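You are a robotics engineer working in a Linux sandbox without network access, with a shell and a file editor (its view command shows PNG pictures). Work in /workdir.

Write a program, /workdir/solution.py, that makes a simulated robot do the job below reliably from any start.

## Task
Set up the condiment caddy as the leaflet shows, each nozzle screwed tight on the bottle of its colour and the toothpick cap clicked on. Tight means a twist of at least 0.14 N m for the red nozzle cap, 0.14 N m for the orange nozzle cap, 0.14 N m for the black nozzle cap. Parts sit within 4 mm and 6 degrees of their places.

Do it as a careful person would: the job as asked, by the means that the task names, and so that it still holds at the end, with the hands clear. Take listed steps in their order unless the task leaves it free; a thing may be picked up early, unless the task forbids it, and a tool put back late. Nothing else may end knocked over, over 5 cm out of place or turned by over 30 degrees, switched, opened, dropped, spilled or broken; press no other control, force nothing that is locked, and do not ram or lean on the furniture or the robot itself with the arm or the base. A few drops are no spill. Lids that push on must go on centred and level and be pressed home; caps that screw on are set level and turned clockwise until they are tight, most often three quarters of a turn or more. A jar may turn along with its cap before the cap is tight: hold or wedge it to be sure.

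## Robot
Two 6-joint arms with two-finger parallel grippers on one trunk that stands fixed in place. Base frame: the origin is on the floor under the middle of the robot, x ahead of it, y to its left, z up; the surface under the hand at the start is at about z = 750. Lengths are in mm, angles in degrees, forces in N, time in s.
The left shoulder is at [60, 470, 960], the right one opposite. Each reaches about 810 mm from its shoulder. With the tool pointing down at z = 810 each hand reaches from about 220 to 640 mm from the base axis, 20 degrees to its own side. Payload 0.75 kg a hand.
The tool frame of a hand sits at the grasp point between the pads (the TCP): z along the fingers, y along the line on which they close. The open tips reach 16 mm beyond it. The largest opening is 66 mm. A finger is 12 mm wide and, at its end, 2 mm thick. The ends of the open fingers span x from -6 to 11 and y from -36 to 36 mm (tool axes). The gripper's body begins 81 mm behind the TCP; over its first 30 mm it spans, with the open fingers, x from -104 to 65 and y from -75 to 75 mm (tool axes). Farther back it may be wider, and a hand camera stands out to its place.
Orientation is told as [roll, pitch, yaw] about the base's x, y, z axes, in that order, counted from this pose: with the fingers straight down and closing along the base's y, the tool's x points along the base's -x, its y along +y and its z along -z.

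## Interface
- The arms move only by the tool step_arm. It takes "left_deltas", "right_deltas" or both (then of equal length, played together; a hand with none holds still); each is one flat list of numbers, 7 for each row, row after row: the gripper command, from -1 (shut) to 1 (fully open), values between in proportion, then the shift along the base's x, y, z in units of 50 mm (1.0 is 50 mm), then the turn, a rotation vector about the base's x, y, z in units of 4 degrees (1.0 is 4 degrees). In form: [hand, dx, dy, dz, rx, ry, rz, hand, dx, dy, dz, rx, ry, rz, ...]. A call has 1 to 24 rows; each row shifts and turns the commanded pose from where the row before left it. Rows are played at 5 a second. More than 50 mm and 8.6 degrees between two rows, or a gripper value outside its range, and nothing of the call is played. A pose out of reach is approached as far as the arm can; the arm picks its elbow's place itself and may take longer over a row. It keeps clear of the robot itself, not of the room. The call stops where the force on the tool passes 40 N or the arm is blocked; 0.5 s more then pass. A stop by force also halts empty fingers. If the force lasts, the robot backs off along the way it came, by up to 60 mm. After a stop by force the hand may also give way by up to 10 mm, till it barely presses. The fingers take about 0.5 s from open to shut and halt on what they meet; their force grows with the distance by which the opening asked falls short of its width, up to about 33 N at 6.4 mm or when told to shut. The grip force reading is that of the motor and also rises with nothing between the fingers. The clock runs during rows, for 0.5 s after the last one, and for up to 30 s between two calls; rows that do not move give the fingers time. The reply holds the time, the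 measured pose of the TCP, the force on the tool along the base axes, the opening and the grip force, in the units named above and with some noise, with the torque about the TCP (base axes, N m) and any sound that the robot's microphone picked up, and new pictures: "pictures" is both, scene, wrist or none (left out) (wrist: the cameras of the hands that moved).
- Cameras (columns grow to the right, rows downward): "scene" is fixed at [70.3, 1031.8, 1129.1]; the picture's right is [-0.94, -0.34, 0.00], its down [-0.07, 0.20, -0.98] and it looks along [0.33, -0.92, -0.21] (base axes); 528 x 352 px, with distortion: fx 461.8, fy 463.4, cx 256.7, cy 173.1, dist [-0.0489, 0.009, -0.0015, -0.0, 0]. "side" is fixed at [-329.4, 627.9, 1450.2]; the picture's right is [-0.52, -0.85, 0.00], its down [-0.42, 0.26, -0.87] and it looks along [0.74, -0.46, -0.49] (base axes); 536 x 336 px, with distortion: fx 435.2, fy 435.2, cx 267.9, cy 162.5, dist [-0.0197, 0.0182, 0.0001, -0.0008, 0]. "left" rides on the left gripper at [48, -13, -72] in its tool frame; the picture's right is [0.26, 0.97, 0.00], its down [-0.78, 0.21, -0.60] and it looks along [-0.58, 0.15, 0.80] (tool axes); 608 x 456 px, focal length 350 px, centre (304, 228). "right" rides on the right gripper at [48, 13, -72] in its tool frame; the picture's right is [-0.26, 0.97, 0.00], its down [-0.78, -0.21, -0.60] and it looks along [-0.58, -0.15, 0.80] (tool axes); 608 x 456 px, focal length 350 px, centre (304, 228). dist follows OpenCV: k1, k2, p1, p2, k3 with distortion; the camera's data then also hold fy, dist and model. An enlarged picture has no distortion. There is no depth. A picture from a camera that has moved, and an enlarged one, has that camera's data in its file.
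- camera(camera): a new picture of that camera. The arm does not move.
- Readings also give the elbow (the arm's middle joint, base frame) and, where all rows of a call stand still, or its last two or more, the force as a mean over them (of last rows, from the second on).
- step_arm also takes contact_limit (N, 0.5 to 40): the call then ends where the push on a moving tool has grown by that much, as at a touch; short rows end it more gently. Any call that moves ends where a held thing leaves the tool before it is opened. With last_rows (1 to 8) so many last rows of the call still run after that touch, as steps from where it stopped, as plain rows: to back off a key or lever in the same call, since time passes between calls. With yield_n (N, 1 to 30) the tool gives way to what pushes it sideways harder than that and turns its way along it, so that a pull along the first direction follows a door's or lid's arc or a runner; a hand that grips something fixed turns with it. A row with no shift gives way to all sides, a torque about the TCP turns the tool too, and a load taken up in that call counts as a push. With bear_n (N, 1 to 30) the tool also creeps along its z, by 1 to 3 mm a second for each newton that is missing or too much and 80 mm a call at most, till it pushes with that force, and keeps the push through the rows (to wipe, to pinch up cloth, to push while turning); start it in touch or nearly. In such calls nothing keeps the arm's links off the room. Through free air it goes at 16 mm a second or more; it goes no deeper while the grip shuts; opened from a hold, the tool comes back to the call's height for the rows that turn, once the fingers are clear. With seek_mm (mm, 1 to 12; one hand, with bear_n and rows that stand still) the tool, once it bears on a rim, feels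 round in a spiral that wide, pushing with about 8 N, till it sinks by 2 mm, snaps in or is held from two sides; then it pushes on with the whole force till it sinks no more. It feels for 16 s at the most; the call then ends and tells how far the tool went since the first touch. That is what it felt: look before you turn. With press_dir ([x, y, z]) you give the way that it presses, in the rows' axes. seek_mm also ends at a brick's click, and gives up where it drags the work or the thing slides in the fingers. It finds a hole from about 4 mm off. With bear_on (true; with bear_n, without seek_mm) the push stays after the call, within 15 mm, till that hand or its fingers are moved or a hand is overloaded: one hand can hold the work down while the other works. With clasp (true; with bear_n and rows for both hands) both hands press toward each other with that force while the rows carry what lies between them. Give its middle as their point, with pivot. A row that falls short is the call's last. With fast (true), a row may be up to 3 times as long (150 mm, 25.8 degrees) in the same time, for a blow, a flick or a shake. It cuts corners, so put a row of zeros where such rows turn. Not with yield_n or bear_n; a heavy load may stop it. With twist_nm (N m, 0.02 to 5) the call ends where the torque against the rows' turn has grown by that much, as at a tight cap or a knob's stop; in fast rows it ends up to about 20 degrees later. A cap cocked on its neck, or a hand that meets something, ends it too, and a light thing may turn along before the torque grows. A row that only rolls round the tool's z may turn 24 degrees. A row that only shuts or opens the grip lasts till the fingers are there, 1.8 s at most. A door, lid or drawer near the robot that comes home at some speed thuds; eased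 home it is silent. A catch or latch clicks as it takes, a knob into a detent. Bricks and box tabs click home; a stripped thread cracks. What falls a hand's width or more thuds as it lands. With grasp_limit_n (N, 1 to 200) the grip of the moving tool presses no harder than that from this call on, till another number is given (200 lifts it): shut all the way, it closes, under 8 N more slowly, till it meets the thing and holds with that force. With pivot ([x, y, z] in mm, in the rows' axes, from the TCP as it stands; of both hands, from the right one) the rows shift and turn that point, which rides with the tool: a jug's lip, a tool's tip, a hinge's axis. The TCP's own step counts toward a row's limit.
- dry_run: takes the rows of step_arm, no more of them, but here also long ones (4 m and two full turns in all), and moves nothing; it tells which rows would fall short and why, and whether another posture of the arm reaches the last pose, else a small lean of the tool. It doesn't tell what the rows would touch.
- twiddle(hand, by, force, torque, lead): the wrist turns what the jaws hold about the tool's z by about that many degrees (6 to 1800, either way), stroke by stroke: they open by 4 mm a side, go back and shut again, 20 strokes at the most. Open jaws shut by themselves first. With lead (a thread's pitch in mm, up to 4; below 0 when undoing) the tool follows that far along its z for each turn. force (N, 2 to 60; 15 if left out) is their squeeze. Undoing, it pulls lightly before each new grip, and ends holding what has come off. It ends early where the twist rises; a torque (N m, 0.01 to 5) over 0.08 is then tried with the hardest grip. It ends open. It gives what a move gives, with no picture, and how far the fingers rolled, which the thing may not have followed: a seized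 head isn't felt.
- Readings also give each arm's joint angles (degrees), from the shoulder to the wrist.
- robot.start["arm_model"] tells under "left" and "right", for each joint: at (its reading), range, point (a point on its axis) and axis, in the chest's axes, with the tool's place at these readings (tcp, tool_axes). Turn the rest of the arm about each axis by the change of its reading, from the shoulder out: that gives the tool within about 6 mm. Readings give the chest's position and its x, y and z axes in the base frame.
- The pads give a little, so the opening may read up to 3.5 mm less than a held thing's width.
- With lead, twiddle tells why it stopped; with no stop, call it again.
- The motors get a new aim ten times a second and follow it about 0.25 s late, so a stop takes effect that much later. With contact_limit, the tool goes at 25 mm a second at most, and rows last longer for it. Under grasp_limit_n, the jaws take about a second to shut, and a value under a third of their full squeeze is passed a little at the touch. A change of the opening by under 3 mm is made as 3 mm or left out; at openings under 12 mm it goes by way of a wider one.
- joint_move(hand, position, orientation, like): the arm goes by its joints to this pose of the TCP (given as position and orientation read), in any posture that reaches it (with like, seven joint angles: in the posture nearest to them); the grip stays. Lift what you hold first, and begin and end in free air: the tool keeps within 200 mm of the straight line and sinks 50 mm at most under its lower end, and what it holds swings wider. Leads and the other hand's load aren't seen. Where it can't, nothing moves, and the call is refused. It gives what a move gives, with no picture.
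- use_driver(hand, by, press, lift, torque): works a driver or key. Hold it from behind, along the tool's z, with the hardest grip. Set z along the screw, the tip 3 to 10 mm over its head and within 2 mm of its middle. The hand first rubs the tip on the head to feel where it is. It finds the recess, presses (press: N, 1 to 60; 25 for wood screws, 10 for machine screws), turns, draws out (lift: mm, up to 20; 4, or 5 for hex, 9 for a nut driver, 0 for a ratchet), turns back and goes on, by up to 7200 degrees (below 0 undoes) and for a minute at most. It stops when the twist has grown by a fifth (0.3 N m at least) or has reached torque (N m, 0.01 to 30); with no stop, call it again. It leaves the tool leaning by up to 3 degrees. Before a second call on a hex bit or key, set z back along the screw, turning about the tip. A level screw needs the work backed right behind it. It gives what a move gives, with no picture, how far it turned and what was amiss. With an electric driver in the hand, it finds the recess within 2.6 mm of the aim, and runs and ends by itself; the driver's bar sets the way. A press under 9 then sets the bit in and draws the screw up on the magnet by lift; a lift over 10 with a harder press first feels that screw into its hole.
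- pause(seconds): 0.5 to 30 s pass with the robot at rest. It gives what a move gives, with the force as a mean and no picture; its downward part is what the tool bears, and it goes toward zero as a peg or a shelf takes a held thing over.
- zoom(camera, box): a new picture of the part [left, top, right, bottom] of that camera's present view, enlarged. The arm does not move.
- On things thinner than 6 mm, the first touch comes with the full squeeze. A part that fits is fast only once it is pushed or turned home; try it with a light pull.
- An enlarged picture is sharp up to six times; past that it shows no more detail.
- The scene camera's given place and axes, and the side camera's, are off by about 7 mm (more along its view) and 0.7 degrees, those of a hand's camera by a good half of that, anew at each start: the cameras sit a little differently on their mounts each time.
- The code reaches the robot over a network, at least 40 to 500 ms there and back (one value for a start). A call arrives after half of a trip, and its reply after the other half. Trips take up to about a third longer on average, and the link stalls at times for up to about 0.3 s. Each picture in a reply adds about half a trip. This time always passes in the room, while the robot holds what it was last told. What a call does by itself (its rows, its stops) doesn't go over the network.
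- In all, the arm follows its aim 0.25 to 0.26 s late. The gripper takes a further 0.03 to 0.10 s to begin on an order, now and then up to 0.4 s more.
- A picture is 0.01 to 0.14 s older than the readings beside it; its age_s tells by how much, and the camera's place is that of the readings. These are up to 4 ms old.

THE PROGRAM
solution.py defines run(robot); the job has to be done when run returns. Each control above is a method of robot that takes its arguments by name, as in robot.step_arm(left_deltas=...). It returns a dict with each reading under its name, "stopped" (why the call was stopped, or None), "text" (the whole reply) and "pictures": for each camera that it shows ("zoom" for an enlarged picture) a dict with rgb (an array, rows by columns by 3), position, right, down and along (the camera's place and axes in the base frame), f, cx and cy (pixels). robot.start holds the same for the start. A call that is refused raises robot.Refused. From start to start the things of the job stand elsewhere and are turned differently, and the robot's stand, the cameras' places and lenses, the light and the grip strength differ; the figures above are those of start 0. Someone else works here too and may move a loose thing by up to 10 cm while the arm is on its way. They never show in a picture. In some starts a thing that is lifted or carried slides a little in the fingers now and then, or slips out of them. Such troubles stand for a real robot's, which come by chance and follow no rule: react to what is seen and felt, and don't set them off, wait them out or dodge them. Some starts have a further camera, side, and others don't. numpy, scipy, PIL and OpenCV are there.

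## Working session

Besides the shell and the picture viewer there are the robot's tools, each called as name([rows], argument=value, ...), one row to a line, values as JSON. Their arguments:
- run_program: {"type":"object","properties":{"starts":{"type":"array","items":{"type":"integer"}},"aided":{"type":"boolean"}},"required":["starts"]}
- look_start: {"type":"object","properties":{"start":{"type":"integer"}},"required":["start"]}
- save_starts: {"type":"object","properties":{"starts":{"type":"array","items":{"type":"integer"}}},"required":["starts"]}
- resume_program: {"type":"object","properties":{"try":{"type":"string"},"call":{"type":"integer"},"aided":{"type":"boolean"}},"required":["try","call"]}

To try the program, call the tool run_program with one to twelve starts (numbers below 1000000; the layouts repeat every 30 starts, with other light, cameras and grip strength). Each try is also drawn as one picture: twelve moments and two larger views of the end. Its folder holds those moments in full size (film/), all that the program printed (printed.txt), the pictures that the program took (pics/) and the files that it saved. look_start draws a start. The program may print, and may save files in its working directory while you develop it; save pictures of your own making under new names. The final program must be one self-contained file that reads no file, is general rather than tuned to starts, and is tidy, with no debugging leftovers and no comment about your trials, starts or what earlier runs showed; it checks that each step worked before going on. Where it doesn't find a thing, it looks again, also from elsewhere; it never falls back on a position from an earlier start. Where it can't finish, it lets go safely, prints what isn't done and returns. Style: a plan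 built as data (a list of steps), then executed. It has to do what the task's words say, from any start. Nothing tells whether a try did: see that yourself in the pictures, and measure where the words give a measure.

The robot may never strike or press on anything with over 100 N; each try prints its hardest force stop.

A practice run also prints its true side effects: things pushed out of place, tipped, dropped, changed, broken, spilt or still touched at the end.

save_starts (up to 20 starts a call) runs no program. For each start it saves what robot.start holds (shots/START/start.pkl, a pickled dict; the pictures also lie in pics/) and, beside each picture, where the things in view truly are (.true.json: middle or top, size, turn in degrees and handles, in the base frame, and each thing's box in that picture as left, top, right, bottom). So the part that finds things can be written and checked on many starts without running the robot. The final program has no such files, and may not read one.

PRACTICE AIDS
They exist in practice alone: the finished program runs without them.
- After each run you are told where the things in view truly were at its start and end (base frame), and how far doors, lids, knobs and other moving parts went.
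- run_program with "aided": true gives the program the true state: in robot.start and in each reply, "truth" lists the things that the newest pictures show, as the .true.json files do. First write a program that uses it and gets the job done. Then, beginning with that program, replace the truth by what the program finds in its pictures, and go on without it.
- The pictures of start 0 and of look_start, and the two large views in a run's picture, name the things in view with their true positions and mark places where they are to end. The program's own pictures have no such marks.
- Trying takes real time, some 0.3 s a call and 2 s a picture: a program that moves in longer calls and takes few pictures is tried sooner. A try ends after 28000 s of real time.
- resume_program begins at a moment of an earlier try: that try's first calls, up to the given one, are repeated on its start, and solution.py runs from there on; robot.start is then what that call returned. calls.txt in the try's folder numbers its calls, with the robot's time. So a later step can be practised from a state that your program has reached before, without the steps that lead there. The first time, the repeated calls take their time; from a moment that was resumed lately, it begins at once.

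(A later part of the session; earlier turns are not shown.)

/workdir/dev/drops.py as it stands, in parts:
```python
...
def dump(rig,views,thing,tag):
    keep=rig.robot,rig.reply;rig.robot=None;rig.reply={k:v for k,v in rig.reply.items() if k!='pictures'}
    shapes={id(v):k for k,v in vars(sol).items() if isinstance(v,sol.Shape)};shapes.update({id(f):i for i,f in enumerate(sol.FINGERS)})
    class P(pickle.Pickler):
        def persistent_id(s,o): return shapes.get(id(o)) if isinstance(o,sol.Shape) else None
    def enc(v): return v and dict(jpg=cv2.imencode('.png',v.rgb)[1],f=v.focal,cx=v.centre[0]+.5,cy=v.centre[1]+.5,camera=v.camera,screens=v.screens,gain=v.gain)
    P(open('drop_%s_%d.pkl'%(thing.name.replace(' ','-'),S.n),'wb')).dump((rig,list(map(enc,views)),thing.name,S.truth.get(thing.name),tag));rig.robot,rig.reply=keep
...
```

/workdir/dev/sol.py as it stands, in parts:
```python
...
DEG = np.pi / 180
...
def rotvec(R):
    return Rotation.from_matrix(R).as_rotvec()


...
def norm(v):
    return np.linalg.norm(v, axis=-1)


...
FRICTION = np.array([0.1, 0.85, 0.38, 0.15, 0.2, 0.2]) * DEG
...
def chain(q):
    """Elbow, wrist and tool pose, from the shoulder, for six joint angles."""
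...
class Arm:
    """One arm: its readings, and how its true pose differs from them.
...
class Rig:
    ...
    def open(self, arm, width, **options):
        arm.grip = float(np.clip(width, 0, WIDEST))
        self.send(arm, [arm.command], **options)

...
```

```bash
cd /workdir; sed -n 622,645p runs/035_start9/log.txt | cut -c1-190; echo; sed -n 492,508p runs/035_start20/log.txt| cut -c1-190; echo; sed -n 163,180p runs/035_start21/log.txt| cut -c1-190; echo;  sed -n 552,570p runs/035_start22/log.txt| cut -c1-190
cat > dev/rw.py <<'E'
import pickle,sys,numpy as np
np.set_printoptions(suppress=True,linewidth=200,precision=2)
D=180/np.pi
R=pickle.load(open('/workdir/runs/%s/raw.pkl'%sys.argv[1],'rb'));a,b=int(sys.argv[2]),int(sys.argv[3])
for r in R:
    if a<=r['n']<=b: print(r['n'],r['arm'][0],len(r['cmd']),'aim',r['aim']*D,'q-aim',(r['q']-r['aim'])*D,'cmd-q',(r['cmd'][-1]-r['q'])*D,'b',r['bias']*D,'s',r['sense'].round(),r['stop'] and r['stop'][:20])
E
python3 dev/rw.py 035_start9 815 824; echo; python3 dev/rw.py 035_start20 619 628;echo; python3 dev/rw.py 035_start21 239 247; echo; python3 dev/rw.py 035_start22 733 742
```

```text
 802  1530  CHECK handle True [1.5 0.  0.1] true off seat [-1.1  0.9  0. ] tilt 0.0 yaw 0.0
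 802  1530  CHECKPOINT 
 802  1530  PLAN card 5.0 L tilt 70 z57 x0 w4 op 24 at [549. 299. 758.] lean 0 seat L tilt 70 z57 x0 w4 op 18 at [535. -38. 854.] lean 0 0s
 806  1542  v221 card 0.81/45 d [-1.8 -0.4 -0.2] [ 0.2  0.  -0.2] err [ 0.4  0.5 -0.2]
 808  1546  v222 card 0.73/78 d [0.  1.  0.7] [ 0.2 -0.1  0.4] err [0.4 1.5 0.7]
 811  1550  settled [-0.9  0.8  0.6]
 812  1552  shut card miss [-1.   0.7  0.1] F [-3.0, 0.2, 3.4] M [0.06, 0.06, -0.21] op 3.1
 814  1554  v223 held card True 0.71/60 False d [0.5 0.  0.9] [-0.  -0.4 -0.1] err [0.4 1.1 1.6] op 2.8
 814  1554  ONWARD card seat L tilt 70 z57 x0 w4 op 18 at [535. -38. 854.] lean 0 2.7 0s
 818  1567  watch [-341.  -35.  172.] 0.3s
 820  1567   v224,225 held card True 0.55/182 0.55 d [ 0.  -0.6 -0.2] [-0.1  0.1  0. ] err [-0.3 -0.1  0.8] op 2.8
 820  1567   v224,225 handle 0.59/289 d [1.2 0.6 0.1] [ 0.   0.  -0.1] err [0.5 0.3 0.1]
 820  1567  lined [ 1.9 21.8  1.1] true off seat [-0.5 -1.  21. ] tilt 1.0 yaw 0.0
 823  1575  settle raised something holds the left hand back
 823  1575   RECOVER something holds the left hand back False
 824  1576  ONWARD card seat L tilt 70 z57 x0 w4 op 18 at [536. -37. 854.] lean 0 2.8 0s
 828  1588  watch [-327.   37.  140.] 0.3s
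 830  1588   v226,227 held card True 0.68/165 False d [ 0.   0.2 -0.1] [0.2 0.1 0. ] err [0.3 0.3 0.2] op 2.8
 830  1588   v226,227 handle 0.60/287 d [ 0.2  0.1 -0.1] [ 0. -0. -0.] err [ 0.7  0.4 -0.1]
 830  1588  lined [ 2.1 33.3  0.6] true off seat [ 2.   0.2 33. ] tilt 0.0 yaw 0.0
 831  1590  settled [-1.7 -1.5 -5.2]
 832  1592  lowered 6 True h 8.1 miss [0.4 0.9 2. ] F [0.8, 0.1, 3.4] M [-0.11, 0.17, -0.3] op 2.8
 833  1594  lowered -2 True h 0.8 miss [0.5 0.9 2.8] F [-0.6, 2.8, 3.8] M [0.15, 0.05, -0.29] op 2.8
 835  1594   v228,229 held card True 0.73/135 False d [-0.1 -0.3  0.4] [-0.1 -0.   0. ] err [ 0.1 -0.2  1.1] op 2.8

 611  1261  v175 card 0.62/98 d [-1.5 -2.3  0.6] [ 1.1 -0.5  3. ] err [-0.9 -3.  -7.4]
 613  1264  v176 card 0.61/94 d [ 2.1 -2.5  0.7] [ 0.8 -0.4 -0.6] err [ 1.2 -5.5 -7.3]
 614  1266  settled [0.1 0.9 0.1]
 615  1268  shut card miss [-0.3 -0.   0.2] F [-12.3, 3.5, 3.8] M [-0.03, -0.1, 0.19] op 2.8
 617  1270  v177 held card True 0.77/38 False d [-2.2  0.8  2.1] [ 0.3 -0.3 -0.4] err [-0.8 -4.  -5.1] op 2.8
 617  1270  ONWARD card seat L tilt 50 z57 x0 w4 op 18 at [516. -83. 854.] lean 0 1.8 0s
 620  1281  watch [-215. -195.  119.] 0.2s
 622  1281   v178,179 held card True 0.55/147 0.62 d [0.7 4.6 5.8] [ 0.4 -0.2 -0.5] err [-0.  -0.1  0.3] op 2.8
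 622  1281   v178,179 handle 0.55/189 d [1.1 0.9 0.2] [0.1 0.  0.2] err [0.1 0.7 0.2]
 622  1281  lined [ 6.8 15.1  2.2] true off seat [-8.4 -0.9 15. ] tilt 2.0 yaw 1.0
 627  1293  settle raised something holds the left hand back
 627  1293   RECOVER something holds the left hand back False
 628  1294  ONWARD card seat L tilt 50 z57 x0 w4 op 18 at [517. -83. 854.] lean 0 1.9 0s
 632  1304  watch [-272.  -65.  182.] 0.3s
 634  1304   v180,181 held card True 0.69/130 False d [-0.3  0.7  0.6] [-1.1  0.3  0.6] err [-0.8  0.4  0.6] op 2.8
 634  1304   v180,181 handle 0.54/175 d [ 0.  -0.  -0.3] [ 0.1 -0.  -0.3] err [ 0.1  0.7 -0.3]
 634  1304  lined [ 2.1 13.9  1.4] true off seat [-2.6  0.3 13. ] tilt 1.0 yaw 2.0

 228   429  PLAN black bottle 4.2 L tilt 30 z78 x0 w46 op 66 at [731. 324. 750.] lean 0 seat L tilt 30 z78 x0 w46 op 60 at [495. -28. 758.] lean 0 0s
 232   439  v080 black bottle 0.59/141 d [-0.9 -0.5 -1.2] [0.  0.  3.9] err [-0.9  0.  -1.2]
 234   442  v081 black bottle 0.63/125 d [-0.1 -0.2 -0.7] [0.1 0.  0.3] err [-1.  -0.2 -0.7]
 235   444  settled [ 0.7 -0.   0.7]
 236   445  shut black bottle miss [1.9 0.  0.5] F [14.2, -3.7, 4.0] M [-0.1, 0.37, 0.02] op 45.2
 238   447  v082 held black bottle True 0.66/126 False d [-0.4  0.1  0.3] [ 0.9  0.5 -0.2] err [-1.9  0.4 -0.2] op 45.2
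 238   447  ONWARD black bottle seat L tilt 30 z78 x0 w46 op 60 at [495. -28. 758.] lean 0 1.0 0s
 243   462   v083 held black bottle True 0.59/126 False d [-0.1  0.3 -0.6] [ 0.  -0.1 -0.2] err [-0.8 -0.3 -1.9] op 45.2
 243   462   v083 caddy 0.90/140 d [-0.2  0.4 -0.1] [ 0.   0.  -0.1] err [-0.3  0.  -0.1]
 243   462  lined [ 5.3 26.2  1.5] true off seat [-5.3 -3.1 28. ] tilt 1.0 yaw 0.0
 246   467  settle raised something holds the left hand back
 246   467   RECOVER something holds the left hand back False
 247   468  ONWARD black bottle seat L tilt 30 z78 x0 w46 op 60 at [494. -28. 758.] lean 0 1.0 0s
 250   472   v084 held black bottle True 0.61/126 False d [-0.1  0.1 -0.7] [0.1 0.1 0.2] err [-0.3 -0.7 -1.6] op 45.2
 250   472   v084 caddy 0.89/122 d [-0.2  0.3  0.1] [ 0.  0. -0.] err [-0.5  0.3  0.1]
 250   472  lined [ 1.6 44.3  0.5] true off seat [-0.9  0.7 46. ] tilt 1.0 yaw 0.0
 251   474  settled [-1.4 -0.3 -2.1]
 252   476  lowered 18.0 True h 19.7 miss [-0.5 -0.6  1.7] F [0.1, -0.4, 2.7] M [0.14, 0.21, 0.1] op 45.2

 722  1346  PLAN chopsticks 2.9 L tilt 60 z178 x0 w30 op 50 at [338. -53. 764.] lean 90 seat L tilt 60 z178 x0 w30 op 44 at [540. -72. 761.] lean 0 3s
 725  1356  v203 chopsticks 0.74/76 d [-0.   0.   1.5] [ 0.   0.  -0.1] err [-0.1 -0.1  2.3]
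 727  1358  v204 chopsticks 0.78/75 d [ 0.  -0.6  0.9] [ 0.  0. -0.] err [-0.1 -0.7  1.7]
 728  1360  settled [-0.9 -0.5 -0.4]
 729  1362  shut chopsticks miss [-0.  -0.9 -0. ] F [-6.6, 4.9, 2.8] M [-0.13, -0.01, 0.07] op 30.0
 731  1363  v205 held chopsticks True 0.64/73 False d [ 0.6 -0.2  0.3] [-1.   0.3  0.5] err [-0.5 -0.7  1.6] op 30.0
 731  1363  ONWARD chopsticks seat L tilt 61 z178 x0 w30 op 44 at [540. -72. 761.] lean 0 1.4 0s
 736  1383  watch [-199. -278.  158.] 0.4s
 738  1383   v206,207 held chopsticks True 0.57/275 False d [ 0.9 -0.5  0.5] [-0.4 -0.4 -0.3] err [-0.4  1.2 -0.4] op 30.0
 738  1383   v206,207 cup 0.87/28 d [-0.5 -0.  -0.1] [-0. -0.  0.] err [-0.9 -0.1 -0.1]
 738  1383  lined [  1.5 110.7   1.3] true off seat [ -2.4   0.1 111.1] tilt 2.0 yaw -164.0
 741  1387  settle raised something holds the left hand back
 741  1387   RECOVER something holds the left hand back False
 742  1388  ONWARD chopsticks seat L tilt 61 z178 x0 w30 op 44 at [539. -72. 761.] lean 0 1.4 0s
 746  1398  watch [-190. -163.  135.] 0.4s
 748  1398   v208,209 held chopsticks True 0.53/282 0.55 d [ 0.3 -0.5 -0.1] [-0.2 -0.3  0.7] err [-0.2  1.2  0.6] op 30.0
 748  1398   v208,209 cup 0.84/21 d [ 0.3 -0.1  0. ] [-0.1 -0.   0. ] err [-0.5 -0.2  0. ]
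 748  1398  lined [  1.7 121.6   1.7] true off seat [ -1.4   0.  121.1] tilt 2.0 yaw -163.0
 749  1404  settled [ -1.9   0.8 -14.4]
816 l 26 aim [-31.39  59.69  32.51 -72.13  64.82  80.88] q-aim [ 0.02  1.75 -2.91  1.03 -0.11 -0.95] cmd-q [ 0.38 -1.97  2.11 -0.74 -0.12  0.89] b [ 0.5   0.42 -0.06  0.44 -0.32 -0.05] s [-1.  1. -1.  1.  1. -1.] None
817 l 5 aim [-31.4   60.97  36.11 -74.31  63.17  85.97] q-aim [ 0.03  0.87 -0.14  0.24  0.14 -0.34] cmd-q [ 0.36 -2.85  3.02 -1.28 -0.62  1.63] b [ 0.48 -1.33  2.85 -0.59 -0.22  0.9 ] s [-1.  1.  1. -1. -1.  1.] None
818 r 16 aim [ 77.58  10.43  84.49 -38.09  76.28  57.72] q-aim [-0.19  0.3   0.21 -0.16 -0.1   0.09] cmd-q [ 0.16  0.07 -1.86 -0.48  1.23 -0.32] b [-0.13  0.19 -1.05 -0.19  1.15 -0.25] s [ 1.  1. -1. -1. -1.  1.] None
821 l 3 aim [-31.25  62.05  36.12 -74.64  63.1   87.19] q-aim [-0.15 -0.26  0.62 -0.46 -0.27  0.47] cmd-q [ 0.66 -2.6   2.32 -0.82 -0.35  1.17] b [ 0.46 -2.2   2.99 -0.83 -0.36  1.24] s [ 1.  1.  1. -1. -1.  1.] None
822 l 2 aim [-30.85  61.44  35.39 -74.02  63.52  85.78] q-aim [ 0.23  0.04 -2.45  0.37  0.64 -1.36] cmd-q [ 0.46 -4.36  4.15 -0.94 -0.62  2.17] b [ 0.59 -1.97  2.43 -0.41 -0.12  0.82] s [ 1. -1. -1.  1.  1. -1.] None
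823 l 6 aim [-31.25  62.05  36.12 -74.64  63.1   87.19] q-aim [ 0.32 -0.39 -0.76  0.1   0.45 -0.09] cmd-q [ 0.17 -2.23  3.22 -0.97 -0.82  1.31] b [ 0.59 -1.97  2.43 -0.41 -0.12  0.82] s [-1.  1.  1. -1. -1.  1.] None
824 r 1 aim [ 77.58  10.43  84.49 -38.09  76.28  57.72] q-aim [-0.19  0.43 -0.08 -0.24 -0.15  0.07] cmd-q [ 0.16 -0.05 -1.57 -0.39  1.28 -0.3 ] b [-0.13  0.19 -1.05 -0.19  1.15 -0.25] s [ 1.  1. -1. -1. -1.  1.] None

619 l 4 aim [ -42.45   56.44   34.09  -38.92   50.86 -129.88] q-aim [ 0.1   1.56  0.58 -0.11 -0.04 -0.02] cmd-q [-0.09 -4.43  4.12 -1.96 -2.17  2.31] b [ 0.11 -2.27  4.66 -1.42 -1.76  2.25] s [-1.  1.  1. -1. -1.  1.] None
620 r 17 aim [ 45.57 -15.42 129.58 -24.08  28.22  -5.77] q-aim [-0.42  0.8  -0.42  0.64 -0.1  -1.18] cmd-q [ 0.21 -0.21 -0.18 -0.79  0.04  0.52] b [-0.32 -0.05 -0.68  0.34  0.28 -0.25] s [ 1.  1.  1. -1. -1. -1.] None
623 l 6 aim [ -42.78   57.63   35.22  -39.77   48.36 -129.23] q-aim [-0.05 -0.32 -0.13  0.32  0.12  0.22] cmd-q [-0.03 -4.12  4.24 -2.28 -2.28  2.08] b [ 0.01 -3.83  4.08 -1.31 -1.73  2.27] s [-1.  1.  1. -1. -1.  1.] None
624 l 2 aim [ -42.38   57.23   33.66  -38.89   49.76 -130.58] q-aim [-0.17 -0.61 -1.02  0.17  0.6  -0.84] cmd-q [ 0.34 -5.24  4.49 -2.12 -2.48  2.55] b [ 0.06 -3.54  4.19 -1.6  -1.83  2.07] s [ 1. -1. -1.  1.  1. -1.] None
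625 l 7 aim [ -42.78   57.63   35.22  -39.77   48.36 -129.23] q-aim [ 0.02 -1.19  1.55 -0.77 -0.95  0.57] cmd-q [-0.05 -2.97  2.69 -1.47 -1.31  1.53] b [ 0.06 -3.54  4.19 -1.6  -1.83  2.07] s [-1.  1.  1. -1. -1.  1.] None
626 l 2 aim [ -42.38   57.23   33.66  -38.89   49.76 -130.58] q-aim [-0.12 -1.24 -2.24  0.98  1.3  -1.47] cmd-q [ 0.27 -3.78  4.63 -2.39 -2.51  2.78] b [ 0.05 -2.71  3.11 -1.06 -1.17  1.67] s [ 1. -1. -1.  1.  1. -1.] None
627 l 7 aim [ -42.78   57.63   35.22  -39.77   48.36 -129.23] q-aim [-0.14 -1.23  0.06  0.33 -0.07 -0.09] cmd-q [ 0.09 -2.09  3.09 -2.04 -1.53  1.8 ] b [ 0.05 -2.71  3.11 -1.06 -1.17  1.67] s [-1.  1.  1. -1. -1.  1.] None
628 r 1 aim [ 45.57 -15.42 129.58 -24.08  28.22  -5.77] q-aim [-0.39  0.89 -0.22  0.56 -0.17 -1.13] cmd-q [ 0.18 -0.3  -0.38 -0.71  0.11  0.47] b [-0.32 -0.05 -0.68  0.34  0.28 -0.25] s [ 1.  1.  1. -1. -1. -1.] None

241 l 51 aim [-55.67  56.26  31.94  22.35  69.95 124.53] q-aim [ 0.06  0.45 -1.08  0.04  0.28  0.3 ] cmd-q [ 0.15 -2.67  3.55  0.47 -3.04 -0.74] b [ 0.11 -1.58  3.22  0.46 -2.12 -0.54] s [ 1.  1. -1. -1. -1.  1.] None
242 l 6 aim [-55.67  56.54  37.51  23.26  64.55 122.09] q-aim [ 0.14  0.4   2.1  -0.25 -0.99 -0.12] cmd-q [ 0.02 -3.07  2.21  1.02 -2.04 -1.02] b [ 0.05 -2.03  4.3   0.42 -2.4  -0.84] s [ 1.  1.  1.  1. -1. -1.] None
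244 l 4 aim [-55.63  57.    38.78  23.43  63.04 121.37] q-aim [ 0.12 -0.21  0.32  0.05  0.08  0.36] cmd-q [-0.1  -2.86  1.89  0.97 -2.11 -1.38] b [-0.08 -2.43  2.2   0.67 -1.41 -0.72] s [ 1.  1.  1.  1. -1. -1.] None
245 l 2 aim [-55.23  56.6   37.56  23.03  64.49 122.06] q-aim [-0.1  -0.11 -1.81 -0.18  0.97  0.32] cmd-q [ 0.02 -4.47  2.97  0.85 -2.67 -1.26] b [-0.18 -2.24  1.92  0.62 -1.48 -1.05] s [ 1. -1. -1. -1.  1.  1.] None
246 l 6 aim [-55.63  57.    38.78  23.43  63.04 121.37] q-aim [-0.02 -0.57 -0.52 -0.4   0.14  0.13] cmd-q [-0.27 -2.32  2.44  1.37 -2.24 -1.47] b [-0.18 -2.24  1.92  0.62 -1.48 -1.05] s [-1.  1.  1.  1. -1. -1.] None
247 r 1 aim [  5.59 -16.38 105.47   0.69  92.23   3.83] q-aim [ 0.4  -0.88  0.69  0.11  0.32  0.1 ] cmd-q [-0.33 -0.31 -0.34 -0.45  0.13 -0.23] b [ 0.17 -0.24  0.18 -0.3   0.    0.06] s [-1. -1.  1.  1.  1. -1.] None

734 l 52 aim [-41.69  49.46  31.97 -38.11  49.12  45.67] q-aim [ 0.06 -1.53  2.78 -0.19 -0.99  1.22] cmd-q [-0.18  0.57 -3.74  0.79  0.62 -1.72] b [-0.02 -0.4  -0.21  0.45  0.15 -0.49] s [-1.  1. -1.  1. -1. -1.] None
735 l 3 aim [-41.69  48.99  34.21 -39.1   47.76  47.18] q-aim [-0.07 -1.03  1.27 -0.07 -0.76  0.8 ] cmd-q [-0.11 -0.1  -4.25  0.56  1.39 -2.12] b [-0.08  1.13 -3.    0.64  1.14 -1.71] s [-1. -1.  1. -1. -1.  1.] None
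736 r 18 aim [ 26.41 -18.52 111.48  11.69  51.34 -59.06] q-aim [-0.87  0.05 -0.59  0.43  0.74 -1.21] cmd-q [ 0.84 -1.18 -0.44 -0.63 -0.2   1.26] b [-0.13 -0.09 -1.05 -0.14  1.09  0.43] s [ 1. -1.  1.  1. -1. -1.] None
739 l 4 aim [-41.83  48.45  37.33 -39.98  45.94  48.56] q-aim [ 0.08 -0.34 -1.63 -0.33  0.97 -0.37] cmd-q [-0.19  0.24 -2.62  0.89  0.43 -1.75] b [-0.01  2.16 -4.27  0.71  1.91 -2.51] s [-1. -1.  1. -1. -1.  1.] None
740 l 1 aim [-41.43  48.87  34.63 -38.6   47.68  46.54] q-aim [-0.01  1.06  0.79  0.47 -0.69 -0.53] cmd-q [ 0.02  0.85 -4.33  0.68  1.61 -1.65] b [-0.09  2.46 -2.8   1.    1.04 -2.17] s [ 1.  1. -1.  1.  1. -1.] None
741 l 3 aim [-41.83  48.45  37.33 -39.98  45.94  48.56] q-aim [-0.11  1.74  0.21  0.25 -0.37  0.  ] cmd-q [-0.08 -1.53 -3.    0.61  0.9  -1.79] b [-0.09  2.46 -2.8   1.    1.04 -2.17] s [-1. -1.  1. -1. -1.  1.] None
742 r 1 aim [ 26.41 -18.52 111.48  11.69  51.34 -59.06] q-aim [-0.79 -0.05 -0.43  0.38  0.66 -1.14] cmd-q [ 0.76 -1.09 -0.6  -0.59 -0.13  1.19] b [-0.13 -0.09 -1.05 -0.14  1.09  0.43] s [ 1. -1.  1.  1. -1. -1.] None
```

```bash
cd /workdir/dev; cat > ra.py <<'E'
import pickle,sys,glob,numpy as np
from sol import *
np.set_printoptions(suppress=True,linewidth=200,precision=2)
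class A: pass
def sag(q,side):
    a=A();a.side=side;return Arm.sag(a,q)
out=[]
for f in sorted(glob.glob('/workdir/runs/035_*/raw.pkl')):
    R=pickle.load(open(f,'rb'))
    for arm,side in(('left',1),('right',-1)):
        rows=[]
        for r in R:
            if r['arm']!=arm: continue
            q=r['q'];est=q-sag(q,side)+r['sense']*FRICTION
            Tc=chain(r['cmd'][-1])[2];Te=chain(est)[2]
            rest=sum(np.allclose(c,r['cmd'][-1]) for c in r['cmd'])-1
            rows.append(dict(n=r['n'],e=np.r_[Te[:3,3]-Tc[:3,3],rotvec(Te[:3,:3]@Tc[:3,:3].T)/DEG],rest=rest,stop=r['stop'],q=q,load=r['load'],L=len(r['cmd']),cmd=r['cmd'],sense=r['sense']))
        out.append((f,arm,rows))
pickle.dump(out,open('ra.pkl','wb'))
f,arm,rows=[o for o in out if 'start20' in o[0] and o[1]=='left'][0]
for r in rows:
    if r['rest']>=2 or r['stop']: print(r['n'],r['L'],r['rest'],r['e'],(r['q']/DEG).round()[1:3],r['load'],r['stop'] and r['stop'][:12])
E
OMP_NUM_THREADS=1 python3 ra.py | awk 'NR%2==0' | head -90
```

```text
21 15 6 [ 2.16  2.66 -0.19 -0.05  0.23 -0.07] [43. 47.] None None
25 11 6 [ 1.34  5.52 -4.13 -0.12  0.13  0.44] [30. 68.] None None
29 15 6 [ 1.45  0.62 -2.78 -0.12  0.27 -0.17] [24. 85.] None None
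33 20 6 [ 1.81 -2.   -0.28  0.08  0.17 -0.53] [24. 71.] None None
38 17 6 [0.01 1.61 0.13 0.01 0.35 0.17] [40. 53.] None None
42 8 6 [ 1.17 -0.03  0.04 -0.05  0.07 -0.  ] [-43. 148.] None None
46 12 6 [ 0.95 -1.15 -2.09 -0.11  0.7   0.19] [16. 92.] None None
121 14 6 [-1.87 -1.08 -4.57 -0.19 -0.13 -0.69] [51. 48.] None None
211 16 4 [ 0.84 -3.51 -0.55 -0.17 -0.08 -0.67] [38. 72.] None None
217 7 2 [  0.82  -0.98 -12.42   0.7    0.92  -0.6 ] [57. 42.] orange bottle None
220 6 2 [ 1.67  0.58 -4.73  0.24 -0.04 -0.42] [39. 69.] orange bottle None
232 9 3 [-1.19 -0.04 -1.52 -0.11  0.57  0.29] [ 23. 104.] None None
238 19 4 [ 0.36 -4.44 -2.43  0.35 -0.02  0.16] [46. 49.] red bottle None
252 25 4 [ 1.1  -0.6   1.56 -0.1  -0.36 -0.35] [ 19. 127.] None None
258 6 2 [-0.29 -1.68 -0.2  -0.01 -0.04 -0.31] [ 28. 120.] orange nozzle None
262 6 2 [ 1.95 -1.16  1.77 -0.04  0.28  0.38] [53. 59.] orange nozzle None
334 7 3 [-0.6  -0.86 -0.6  -0.22  0.2  -0.56] [60. 49.] None None
347 27 4 [ 1.63  0.07 -0.75  0.05  0.57  0.61] [50. 70.] red nozzle None
361 25 4 [ 1.17 -1.94  0.18 -0.39 -0.04 -0.57] [37. 58.] None None
366 16 2 [-0.18  1.18 -1.91  0.14 -0.07 -0.29] [49. 50.] None None
372 16 2 [-0.79  0.98 -1.53 -0.1  -0.12 -0.55] [49. 50.] None None
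378 17 2 [-1.27  0.25 -2.38  0.26 -0.44 -0.46] [50. 48.] None None
384 17 2 [-1.67  0.42 -1.95  0.28 -0.45 -0.52] [50. 49.] None None
390 17 2 [-0.65  2.01 -1.46  0.36 -0.2  -0.54] [50. 48.] None None
400 17 2 [-0.8   0.96 -1.36  0.21 -0.15 -0.48] [50. 48.] None None
413 26 4 [ 0.91 -2.05 -0.94 -0.2  -0.02 -0.15] [40. 87.] None None
419 6 2 [ 0.04 -1.11 -0.93 -0.2  -0.06 -0.04] [39. 96.] black nozzle None
422 6 2 [-0.18 -0.23 -1.95  0.65 -0.03 -0.06] [56. 60.] black nozzle None
522 13 4 [ 1.4  -3.8   0.41  0.18 -0.42 -0.36] [38. 65.] None None
530 7 2 [ 1.79 -1.54 -7.37  0.45  0.3  -0.17] [53. 46.] handle None
539 14 6 [ 3.18  0.64 -1.01 -0.3  -0.31  0.35] [49. 44.] None None
552 14 6 [-0.45 -2.88 -1.82  0.23 -0.04 -0.03] [36. 50.] None None
556 11 6 [ 1.42  0.3  -2.52  0.31 -0.15  0.13] [38. 38.] None None
568 9 3 [ 2.52 -2.48 -0.93 -0.31 -0.29 -0.06] [45. 61.] None None
574 20 6 [  1.5   -3.57 -12.55   0.52   0.24   0.  ] [22. 70.] handle None
610 33 4 [ 1.11 -2.38 -2.09 -0.15  0.7   0.38] [36. 89.] None None
616 6 2 [ 1.2  -3.13 -2.86  0.15  0.99  0.14] [47. 73.] card None
619 4 2 [  2.76  -2.63 -21.86   1.36   1.71   0.17] [58. 35.] card None
631 3 2 [ -1.15  -1.23 -30.62   1.59   1.96   0.01] [59. 34.] card None
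670 11 4 [  1.07   0.07 -18.03   0.98   0.23   1.19] [ 5. 89.] None None
682 39 4 [  0.71  -0.15 -16.11  -0.33  -0.49   0.56] [45. 35.] chopsticks None
692 7 4 [-1.84  0.17  6.76 -0.31 -0.21  0.05] [48. 28.] chopsticks None
714 11 6 [-3.41  0.14  7.6  -0.68 -0.09 -0.26] [26. 70.] None None
725 17 6 [-5.24  0.03  8.55 -0.08 -0.19  0.43] [34. 38.] None None
729 19 6 [ 0.14  0.39  8.87 -0.5  -0.25 -0.  ] [28. 67.] None None
```

```bash
cd /workdir/dev; cat > rb.py <<'E'
import pickle,sys,numpy as np
from sol import *
np.set_printoptions(suppress=True,linewidth=200,precision=1)
out=pickle.load(open('ra.pkl','rb'))
f,arm,rows=[o for o in out if 'start%s/'%sys.argv[1] in o[0] and o[1]==sys.argv[2]][0]
for r in rows:
    if int(sys.argv[3])<=r['n']<=int(sys.argv[4]): print(r['n'],r['L'],r['rest'],r['e'],'q',(r['q']/DEG)[1:3],'cmd',(r['cmd'][-1]/DEG)[1:5],'span max %.1f'%max(norm(chain(c)[1]) for c in r['cmd']),r['load'],r['stop'] and r['stop'][:12])
E
OMP_NUM_THREADS=1 python3 rb.py 20 left 608 715; grep '!!' ../runs/035_start20/log.txt | awk '$1>600' | cut -c1-200
```

```text
610 33 4 [ 1.1 -2.4 -2.1 -0.1  0.7  0.4] q [35.6 89.2] cmd [ 33.1  89.9 -71.9  34.8] span max 576.9 None None
612 9 3 [ 1.2 -3.5 -1.2 -0.   0.5  0. ] q [45.7 79. ] cmd [ 44.6  79.4 -71.9  27.7] span max 501.6 None None
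614 5 1 [ 1.  -2.5 -1.3  0.1  0.5  0.3] q [50.1 73.5] cmd [ 49.2  73.7 -70.6  28.3] span max 518.1 None None
615 1 0 [ 0.6 -3.6 -1.1  0.   0.7 -0.2] q [50.3 73. ] cmd [ 49.2  73.7 -70.6  28.3] span max 518.1 None None
616 6 2 [ 1.2 -3.1 -2.9  0.2  1.   0.1] q [47.2 73. ] cmd [ 44.1  74.2 -65.5  29.7] span max 517.5 card None
618 22 4 [ 2.5 -3.3  1.2  0.1  0.   0.1] q [57.9 29.4] cmd [ 55.1  33.4 -40.7  51.5] span max 594.6 card None
619 4 2 [  2.8  -2.6 -21.9   1.4   1.7   0.2] q [58.  34.7] cmd [ 53.6  38.8 -41.   48.7] span max 591.4 card None
623 6 1 [  2.6  -3.2 -17.7   1.3   1.1  -0.1] q [57.3 35.1] cmd [ 53.2  39.3 -41.7  46.2] span max 588.6 card None
624 2 0 [ 1.2 -5.  -4.2  0.6  0.8 -0.1] q [56.6 32.6] cmd [ 51.4  37.1 -40.8  47.9] span max 590.4 card None
625 7 1 [  2.2  -2.6 -12.2   0.6   0.9   0.2] q [56.4 36.8] cmd [ 53.5  39.4 -42.   46.1] span max 589.8 card None
626 2 0 [ 1.5 -3.2 14.3 -0.3 -0.3  0.1] q [56.  31.4] cmd [ 52.2  36.1 -40.3  48.5] span max 591.7 card None
627 7 1 [ 1.5 -3.3  0.4  0.2 -0.1  0.1] q [56.4 35.3] cmd [ 54.3  38.4 -41.5  46.8] span max 591.1 card None
630 6 4 [ -1.   -1.2 -11.1   0.4   1.1   0. ] q [58.4 32. ] cmd [ 56.6  31.7 -38.7  50.8] span max 596.2 card None
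631 3 2 [ -1.2  -1.2 -30.6   1.6   2.    0. ] q [58.8 33.7] cmd [ 55.5  34.2 -39.3  49.1] span max 593.7 card None
635 7 1 [ -0.7   0.1 -21.6   1.4   1.4  -0.1] q [58.3 31.9] cmd [ 56.   31.3 -38.4  50.6] span max 596.5 card None
636 2 0 [ -1.   -1.4 -12.3   0.6   0.9  -0.4] q [59.3 29.1] cmd [ 57.2  29.3 -37.6  51.8] span max 598.4 card None
637 3 1 [  0.2  -0.4 -17.6   0.8   1.1  -0. ] q [58.8 32.1] cmd [ 55.1  31.9 -38.8  49.9] span max 597.2 card None
638 2 0 [ -0.8  -1.1 -12.9   0.5   1.1  -0. ] q [59.4 29.4] cmd [ 57.6  28.9 -37.3  52.2] span max 598.6 card None
639 4 1 [  1.1  -0.4 -13.4   0.6   1.2  -0.4] q [59.9 29.5] cmd [ 55.5  31.6 -38.4  50.3] span max 597.8 card None
640 2 0 [ -0.5  -1.2 -15.8   0.6   1.3  -0.1] q [59.7 29.9] cmd [ 57.3  30.  -37.3  51.6] span max 597.7 card None
641 3 1 [  0.3  -0.6 -17.5   0.9   1.2  -0. ] q [59.2 32.1] cmd [ 55.2  32.6 -38.4  49.6] span max 596.5 card None
642 7 1 [ 1.2 -1.5 -6.7 -0.   0.9 -0.1] q [59.5 32.5] cmd [ 57.2  34.7 -39.6  47.7] span max 594.9 card None
643 16 0 [ 1.9 -2.1 -0.6 -0.2  0.4 -0.2] q [60.2 30.6] cmd [ 56.   33.9 -38.3  49.4] span max 596.2 card None
644 16 0 [ -1.4  -3.  -14.2   0.5   1.1  -0.7] q [60.7 31.7] cmd [ 56.   33.9 -38.4  49.5] span max 597.1 card None
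645 5 1 [  0.3  -0.3 -12.8   0.2   1.3   0.1] q [59.6 35. ] cmd [ 57.4  35.7 -40.2  46.7] span max 593.6 card None
648 2 0 [ -0.6   0.1 -14.7   0.9   1.4  -0.3] q [59.5 34.7] cmd [ 56.3  35.6 -40.6  46.6] span max 592.3 card None
649 1 0 [ -0.8  -0.4 -14.4   0.7   1.2  -0.4] q [59.4 34.9] cmd [ 56.3  35.6 -40.6  46.6] span max 592.3 None None
650 6 1 [  0.4   0.3 -15.6   0.8   1.2  -0.3] q [47.2 52.7] cmd [ 43.6  52.9 -45.1  44.1] span max 588.7 None None
653 15 0 [ -2.9  -1.7 -13.1   0.6  -0.5   0.5] q [-19.3 109.9] cmd [-19.4 106.8  -2.2  89.9] span max 560.3 None None
667 14 6 [ -1.9  -1.7 -14.3   0.1  -0.2   1. ] q [-24.8 110.2] cmd [-25.  107.1 -27.8  61.3] span max 406.8 None None
670 11 4 [  1.1   0.1 -18.    1.    0.2   1.2] q [ 4.8 89. ] cmd [  4.9  85.7 -43.2  56.3] span max 482.5 None None
672 8 3 [ -0.3  -0.8 -18.3   0.9   0.4   1.1] q [13.8 83.3] cmd [ 13.6  80.2 -42.9  51.6] span max 499.5 None None
674 5 1 [ -0.4   0.7 -18.3   0.9   0.5   1.1] q [17.  81.6] cmd [ 16.7  78.3 -43.5  50.4] span max 505.1 None None
675 1 0 [  0.    0.2 -17.4   0.9   0.4   1.1] q [17.  81.3] cmd [ 16.7  78.3 -43.5  50.4] span max 505.1 None None
682 39 4 [  0.7  -0.2 -16.1  -0.3  -0.5   0.6] q [44.8 35.3] cmd [ 47.4  25.3 -31.   49.7] span max 601.3 chopsticks None
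683 7 2 [-0.6  3.7  2.  -1.2 -1.9  0.7] q [45.6 39.8] cmd [ 46.8  32.7 -32.3  45.7] span max 601.6 chopsticks None
687 4 1 [-0.3  3.5  0.9 -1.4 -1.9  0.8] q [46.2 41.5] cmd [ 47.6  34.5 -34.6  43.1] span max 594.5 chopsticks None
688 1 0 [ -0.1   1.4 -16.4  -0.5  -0.4   0.6] q [47.4 39.9] cmd [ 49.1  31.5 -32.2  45.4] span max 596.4 chopsticks None
689 3 1 [  1.    1.2 -14.8  -0.5  -0.7   0.7] q [47.5 41. ] cmd [ 47.   34.6 -33.9  43.2] span max 594.9 chopsticks None
692 7 4 [-1.8  0.2  6.8 -0.3 -0.2  0. ] q [48.1 28.1] cmd [ 47.9  27.6 -31.1  47.3] span max 599.7 chopsticks None
693 7 2 [-1.5 -0.6  2.2 -0.2 -0.1 -0.4] q [46.5 39.2] cmd [ 44.3  39.4 -36.   39.5] span max 598.1 chopsticks None
697 3 1 [-1.1 -1.5  3.  -0.3 -0.4 -0.2] q [45.8 41.6] cmd [ 43.6  41.9 -34.7  37. ] span max 585.5 chopsticks None
698 3 1 [-1.5 -1.   1.5 -0.  -0.4 -0.2] q [45.6 44.9] cmd [ 43.6  44.7 -37.   34.8] span max 582.1 chopsticks None
699 16 1 [-1.9  0.3  8.5 -0.1 -0.6 -0.1] q [47.4 55. ] cmd [ 48.   54.5 -50.4  25.4] span max 579.1 chopsticks None
700 16 0 [-2.6  0.4 10.8 -0.5 -0.7 -0.1] q [47.5 55.5] cmd [ 47.4  54.5 -48.8  26.7] span max 565.7 chopsticks None
703 2 1 [-5.1  0.7  8.5 -0.2 -0.5 -0.4] q [47.5 54.5] cmd [ 48.7  52.  -49.4  27.8] span max 567.9 chopsticks None
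704 1 0 [-5.9  0.4 24.4 -1.2 -0.9 -0.3] q [47.7 51.6] cmd [ 48.1  49.7 -47.6  29. ] span max 572.0 chopsticks None
705 6 1 [-2.1  0.7  8.1 -0.4 -0.6 -0.2] q [49.5 52.1] cmd [ 50.2  51.  -49.   28. ] span max 571.5 chopsticks None
706 2 0 [-2.7 -1.5  7.  -0.3 -0.1 -0.2] q [49.5 50.7] cmd [ 47.8  50.  -47.5  29.1] span max 571.5 chopsticks None
707 6 1 [-0.2  1.7  7.6 -0.4 -0.8 -0.2] q [49.5 52.1] cmd [ 49.9  51.3 -49.   28.1] span max 570.9 chopsticks None
708 2 0 [-2.  -0.3  1.2 -0.  -0.   0. ] q [49.5 51.6] cmd [ 47.7  50.2 -47.5  29. ] span max 571.1 chopsticks None
709 6 1 [ 0.1  0.8  7.2 -0.5 -0.7  0.2] q [49.5 52.2] cmd [ 49.8  51.5 -48.9  28. ] span max 570.5 chopsticks None
710 2 0 [-0.3  0.5  7.6 -0.5 -0.7  0.1] q [49.5 52.1] cmd [ 48.9  51.1 -48.8  28.2] span max 569.5 chopsticks None
711 1 0 [-0.5  0.3  7.9 -0.8 -0.6  0.1] q [49.5 52.2] cmd [ 48.9  51.1 -48.8  28.2] span max 569.5 None None
712 6 1 [-3.  -0.7  6.  -0.5 -0.6 -0.3] q [38.6 67.6] cmd [ 37.3  66.9 -57.1  26.8] span max 564.9 None None
714 11 6 [-3.4  0.1  7.6 -0.7 -0.1 -0.3] q [26.4 69.7] cmd [ 25.5  69.4 -16.9  56.9] span max 534.3 None None
715 1 0 [-3.4  1.1  7.4 -0.6  0.   0.1] q [26.3 69.8] cmd [ 25.5  69.4 -16.9  56.9] span max 529.5 None None
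```

```bash
cd /workdir; ls runs/035_start20 | grep -v '^v[0-9]' | head -30; sed -n 617,621p runs/035_start20/calls.txt | cut -c1-400; grep -rh "joints allow" runs/0[0-2]*/*.txt | head -3 | cut -c1-500
```

```text
calls.txt
ck_103.pkl
ck_152.pkl
ck_171.pkl
ck_190.pkl
ck_209.pkl
ck_229.pkl
ck_250.pkl
ck_329.pkl
ck_411.pkl
ck_497.pkl
ck_520.pkl
ck_607.pkl
ck_61.pkl
ck_652.pkl
ck_723.pkl
ck_84.pkl
drop_handle_564.pkl
drop_tissue-box_132.pkl
film
film.png
log.txt
pics
printed.txt
raw.pkl
solution.py
617 1269.8 s camera
618 1275.3 s step_arm
619 1276.9 s step_arm
620 1281.3 s step_arm
621 1281.6 s camera
right joints allow a turn about the tool's z of: [160.0, -180.0]
dict_keys(['stopped', 'text', 'time', 'left_position', 'left_orientation', 'left_wrist_force', 'left_mean force', 'left_wrist_torque', 'left_opening', 'left_grasp_force', 'left_joint angles', 'left_elbow', 'right_position', 'right_orientation', 'right_wrist_force', 'right_mean force', 'right_wrist_torque', 'right_opening', 'right_grasp_force', 'right_joint angles', 'right_elbow', "right joints allow a turn about the tool's z of", 'chest position', 'chest axes', 'truth', 'pictures'])
right joints allow a turn about the tool's z of: [140.0, -200.0]
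```

```bash
cd /workdir/dev; cat > rc.py <<'E'
import pickle,sys,numpy as np
from sol import *
np.set_printoptions(suppress=True,linewidth=200,precision=1)
out=pickle.load(open('ra.pkl','rb'))
# jumps in the empty-hand offset
for f,arm,rows in out:
    free=[r for r in rows if r['rest']>=3 and not r['load']]
    s=''
    for a,b in zip(free,free[1:]):
        if abs(a['e'][2]-b['e'][2])>6:
            mid=[r for r in rows if a['n']<r['n']<=b['n']]
            s+=' | %d-%d z %.0f->%.0f span %.1f J2 %.1f J5 %.0f-%.0f stops %d'%(a['n'],b['n'],a['e'][2],b['e'][2],max(norm(chain(c)[1]) for r in mid for c in r['cmd']),max(c[1] for r in mid for c in r['cmd'])/DEG,min(c[4] for r in mid for c in r['cmd'])/DEG,max(c[4] for r in mid for c in r['cmd'])/DEG,sum(bool(r['stop']) for r in mid))
    print(f.split('/')[3],arm,s)
E
OMP_NUM_THREADS=1 python3 rc.py
```

```text
035_start0 left  | 380-386 z -3->7 span 595.8 J2 51.1 J5 84-105 stops 0
035_start0 right  | 397-399 z -1->-8 span 535.1 J2 25.6 J5 25-77 stops 0
035_start10 left  | 679-683 z 4->-4 span 577.3 J2 45.5 J5 31-89 stops 0 | 683-685 z -4->2 span 578.9 J2 41.1 J5 39-91 stops 0 | 716-726 z 6->-2 span 525.9 J2 17.8 J5 27-89 stops 0 | 779-798 z 6->-4 span 557.5 J2 35.5 J5 36-89 stops 0 | 798-800 z -4->2 span 461.6 J2 26.4 J5 38-54 stops 0 | 834-836 z 2->10 span 540.8 J2 25.8 J5 79-81 stops 0 | 898-900 z 3->12 span 590.5 J2 35.7 J5 78-87 stops 0 | 900-902 z 12->-6 span 575.4 J2 36.9 J5 75-77 stops 0 | 902-913 z -6->5 span 569.2 J2 32.6 J5 76-89 stops 0 | 1067-1078 z 2->19 span 592.5 J2 57.7 J5 41-86 stops 0 | 1078-1080 z 19->1 span 590.9 J2 43.1 J5 81-85 stops 0 | 1134-1136 z 2->8 span 588.1 J2 37.5 J5 68-74 stops 0 | 1136-1138 z 8->1 span 578.6 J2 38.0 J5 67-68 stops 0 | 1142-1144 z -1->7 span 551.2 J2 30.8 J5 78-90 stops 0
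035_start10 right  | 300-367 z 1->-5 span 580.9 J2 51.3 J5 39-83 stops 2 | 670-672 z -11->-4 span 559.7 J2 31.2 J5 39-76 stops 0 | 893-895 z -2->-8 span 582.8 J2 47.4 J5 83-85 stops 0 | 935-937 z -5->2 span 403.2 J2 -9.7 J5 37-99 stops 0 | 1289-1307 z -0->-10 span 576.9 J2 28.4 J5 40-91 stops 0 | 1307-1309 z -10->-3 span 513.8 J2 22.1 J5 48-108 stops 0
035_start14 left 
035_start14 right 
035_start17 left 
035_start17 right  | 296-375 z 0->-7 span 574.5 J2 47.2 J5 61-92 stops 2 | 636-638 z -5->1 span 560.3 J2 20.9 J5 107-109 stops 0 | 702-705 z -10->-3 span 491.1 J2 18.6 J5 58-65 stops 0
035_start19 left 
035_start19 right  | 604-634 z -2->-8 span 511.6 J2 33.8 J5 46-95 stops 0 | 664-709 z -5->5 span 447.4 J2 -10.9 J5 39-91 stops 0 | 709-740 z 5->-3 span 426.1 J2 -0.5 J5 44-91 stops 0 | 756-758 z -4->11 span 576.4 J2 44.6 J5 54-107 stops 0 | 758-760 z 11->0 span 568.5 J2 57.4 J5 51-53 stops 0
035_start2 left  | 311-314 z -4->4 span 576.1 J2 46.4 J5 73-80 stops 0 | 314-316 z 4->-3 span 577.9 J2 43.5 J5 74-78 stops 0 | 581-583 z -3->-9 span 592.4 J2 53.5 J5 86-97 stops 0 | 583-593 z -9->-2 span 588.1 J2 55.2 J5 78-93 stops 0
035_start2 right  | 632-634 z -0->-12 span 595.0 J2 51.1 J5 85-90 stops 0 | 634-636 z -12->-3 span 592.9 J2 49.2 J5 86-90 stops 0
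035_start20 left  | 612-667 z -1->-14 span 598.6 J2 58.9 J5 28-90 stops 0 | 672-714 z -18->8 span 601.6 J2 50.2 J5 25-57 stops 0 | 725-727 z 9->2 span 587.2 J2 38.4 J5 74-89 stops 0 | 727-729 z 2->9 span 572.8 J2 36.0 J5 66-73 stops 0
035_start20 right 
035_start21 left  | 233-259 z 3->-4 span 596.8 J2 60.5 J5 50-101 stops 0
035_start21 right 
035_start22 left  | 19-21 z -8->-1 span 552.2 J2 37.9 J5 29-81 stops 0 | 726-759 z -5->12 span 597.1 J2 52.6 J5 33-74 stops 0 | 762-770 z 15->8 span 560.9 J2 30.1 J5 67-92 stops 0
035_start22 right  | 143-170 z -4->3 span 581.9 J2 54.2 J5 57-88 stops 0 | 191-250 z -3->-11 span 551.2 J2 48.6 J5 59-94 stops 0 | 604-654 z -3->-11 span 517.7 J2 36.2 J5 44-95 stops 0 | 654-657 z -11->-4 span 551.1 J2 18.0 J5 77-83 stops 0 | 709-736 z -10->-3 span 417.2 J2 -11.5 J5 52-95 stops 0 | 736-746 z -3->-12 span 457.2 J2 -1.0 J5 52-95 stops 0 | 779-781 z -9->-3 span 517.6 J2 9.9 J5 35-86 stops 0
035_start4 left  | 1063-1073 z -2->-8 span 516.9 J2 23.3 J5 43-90 stops 0
035_start4 right  | 711-713 z -7->-1 span 564.5 J2 45.0 J5 54-65 stops 0 | 810-812 z -4->-11 span 355.1 J2 -15.2 J5 50-95 stops 0
035_start5 left  | 27-29 z -6->0 span 573.7 J2 34.6 J5 71-98 stops 0 | 46-77 z 1->-5 span 556.3 J2 35.0 J5 66-90 stops 0 | 161-163 z 3->-3 span 576.3 J2 48.6 J5 46-57 stops 0 | 598-600 z -1->-7 span 592.1 J2 49.8 J5 84-91 stops 0 | 600-630 z -7->1 span 588.7 J2 52.9 J5 55-87 stops 0 | 691-710 z -1->-10 span 579.9 J2 32.5 J5 49-96 stops 0
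035_start5 right  | 12-14 z 2->-4 span 453.4 J2 9.6 J5 52-61 stops 0
035_start9 left  | 21-23 z 2->-11 span 582.1 J2 45.8 J5 80-88 stops 0 | 23-25 z -11->-2 span 572.0 J2 40.9 J5 52-83 stops 0 | 807-843 z 4->-8 span 598.4 J2 62.7 J5 28-89 stops 0
035_start9 right 
```

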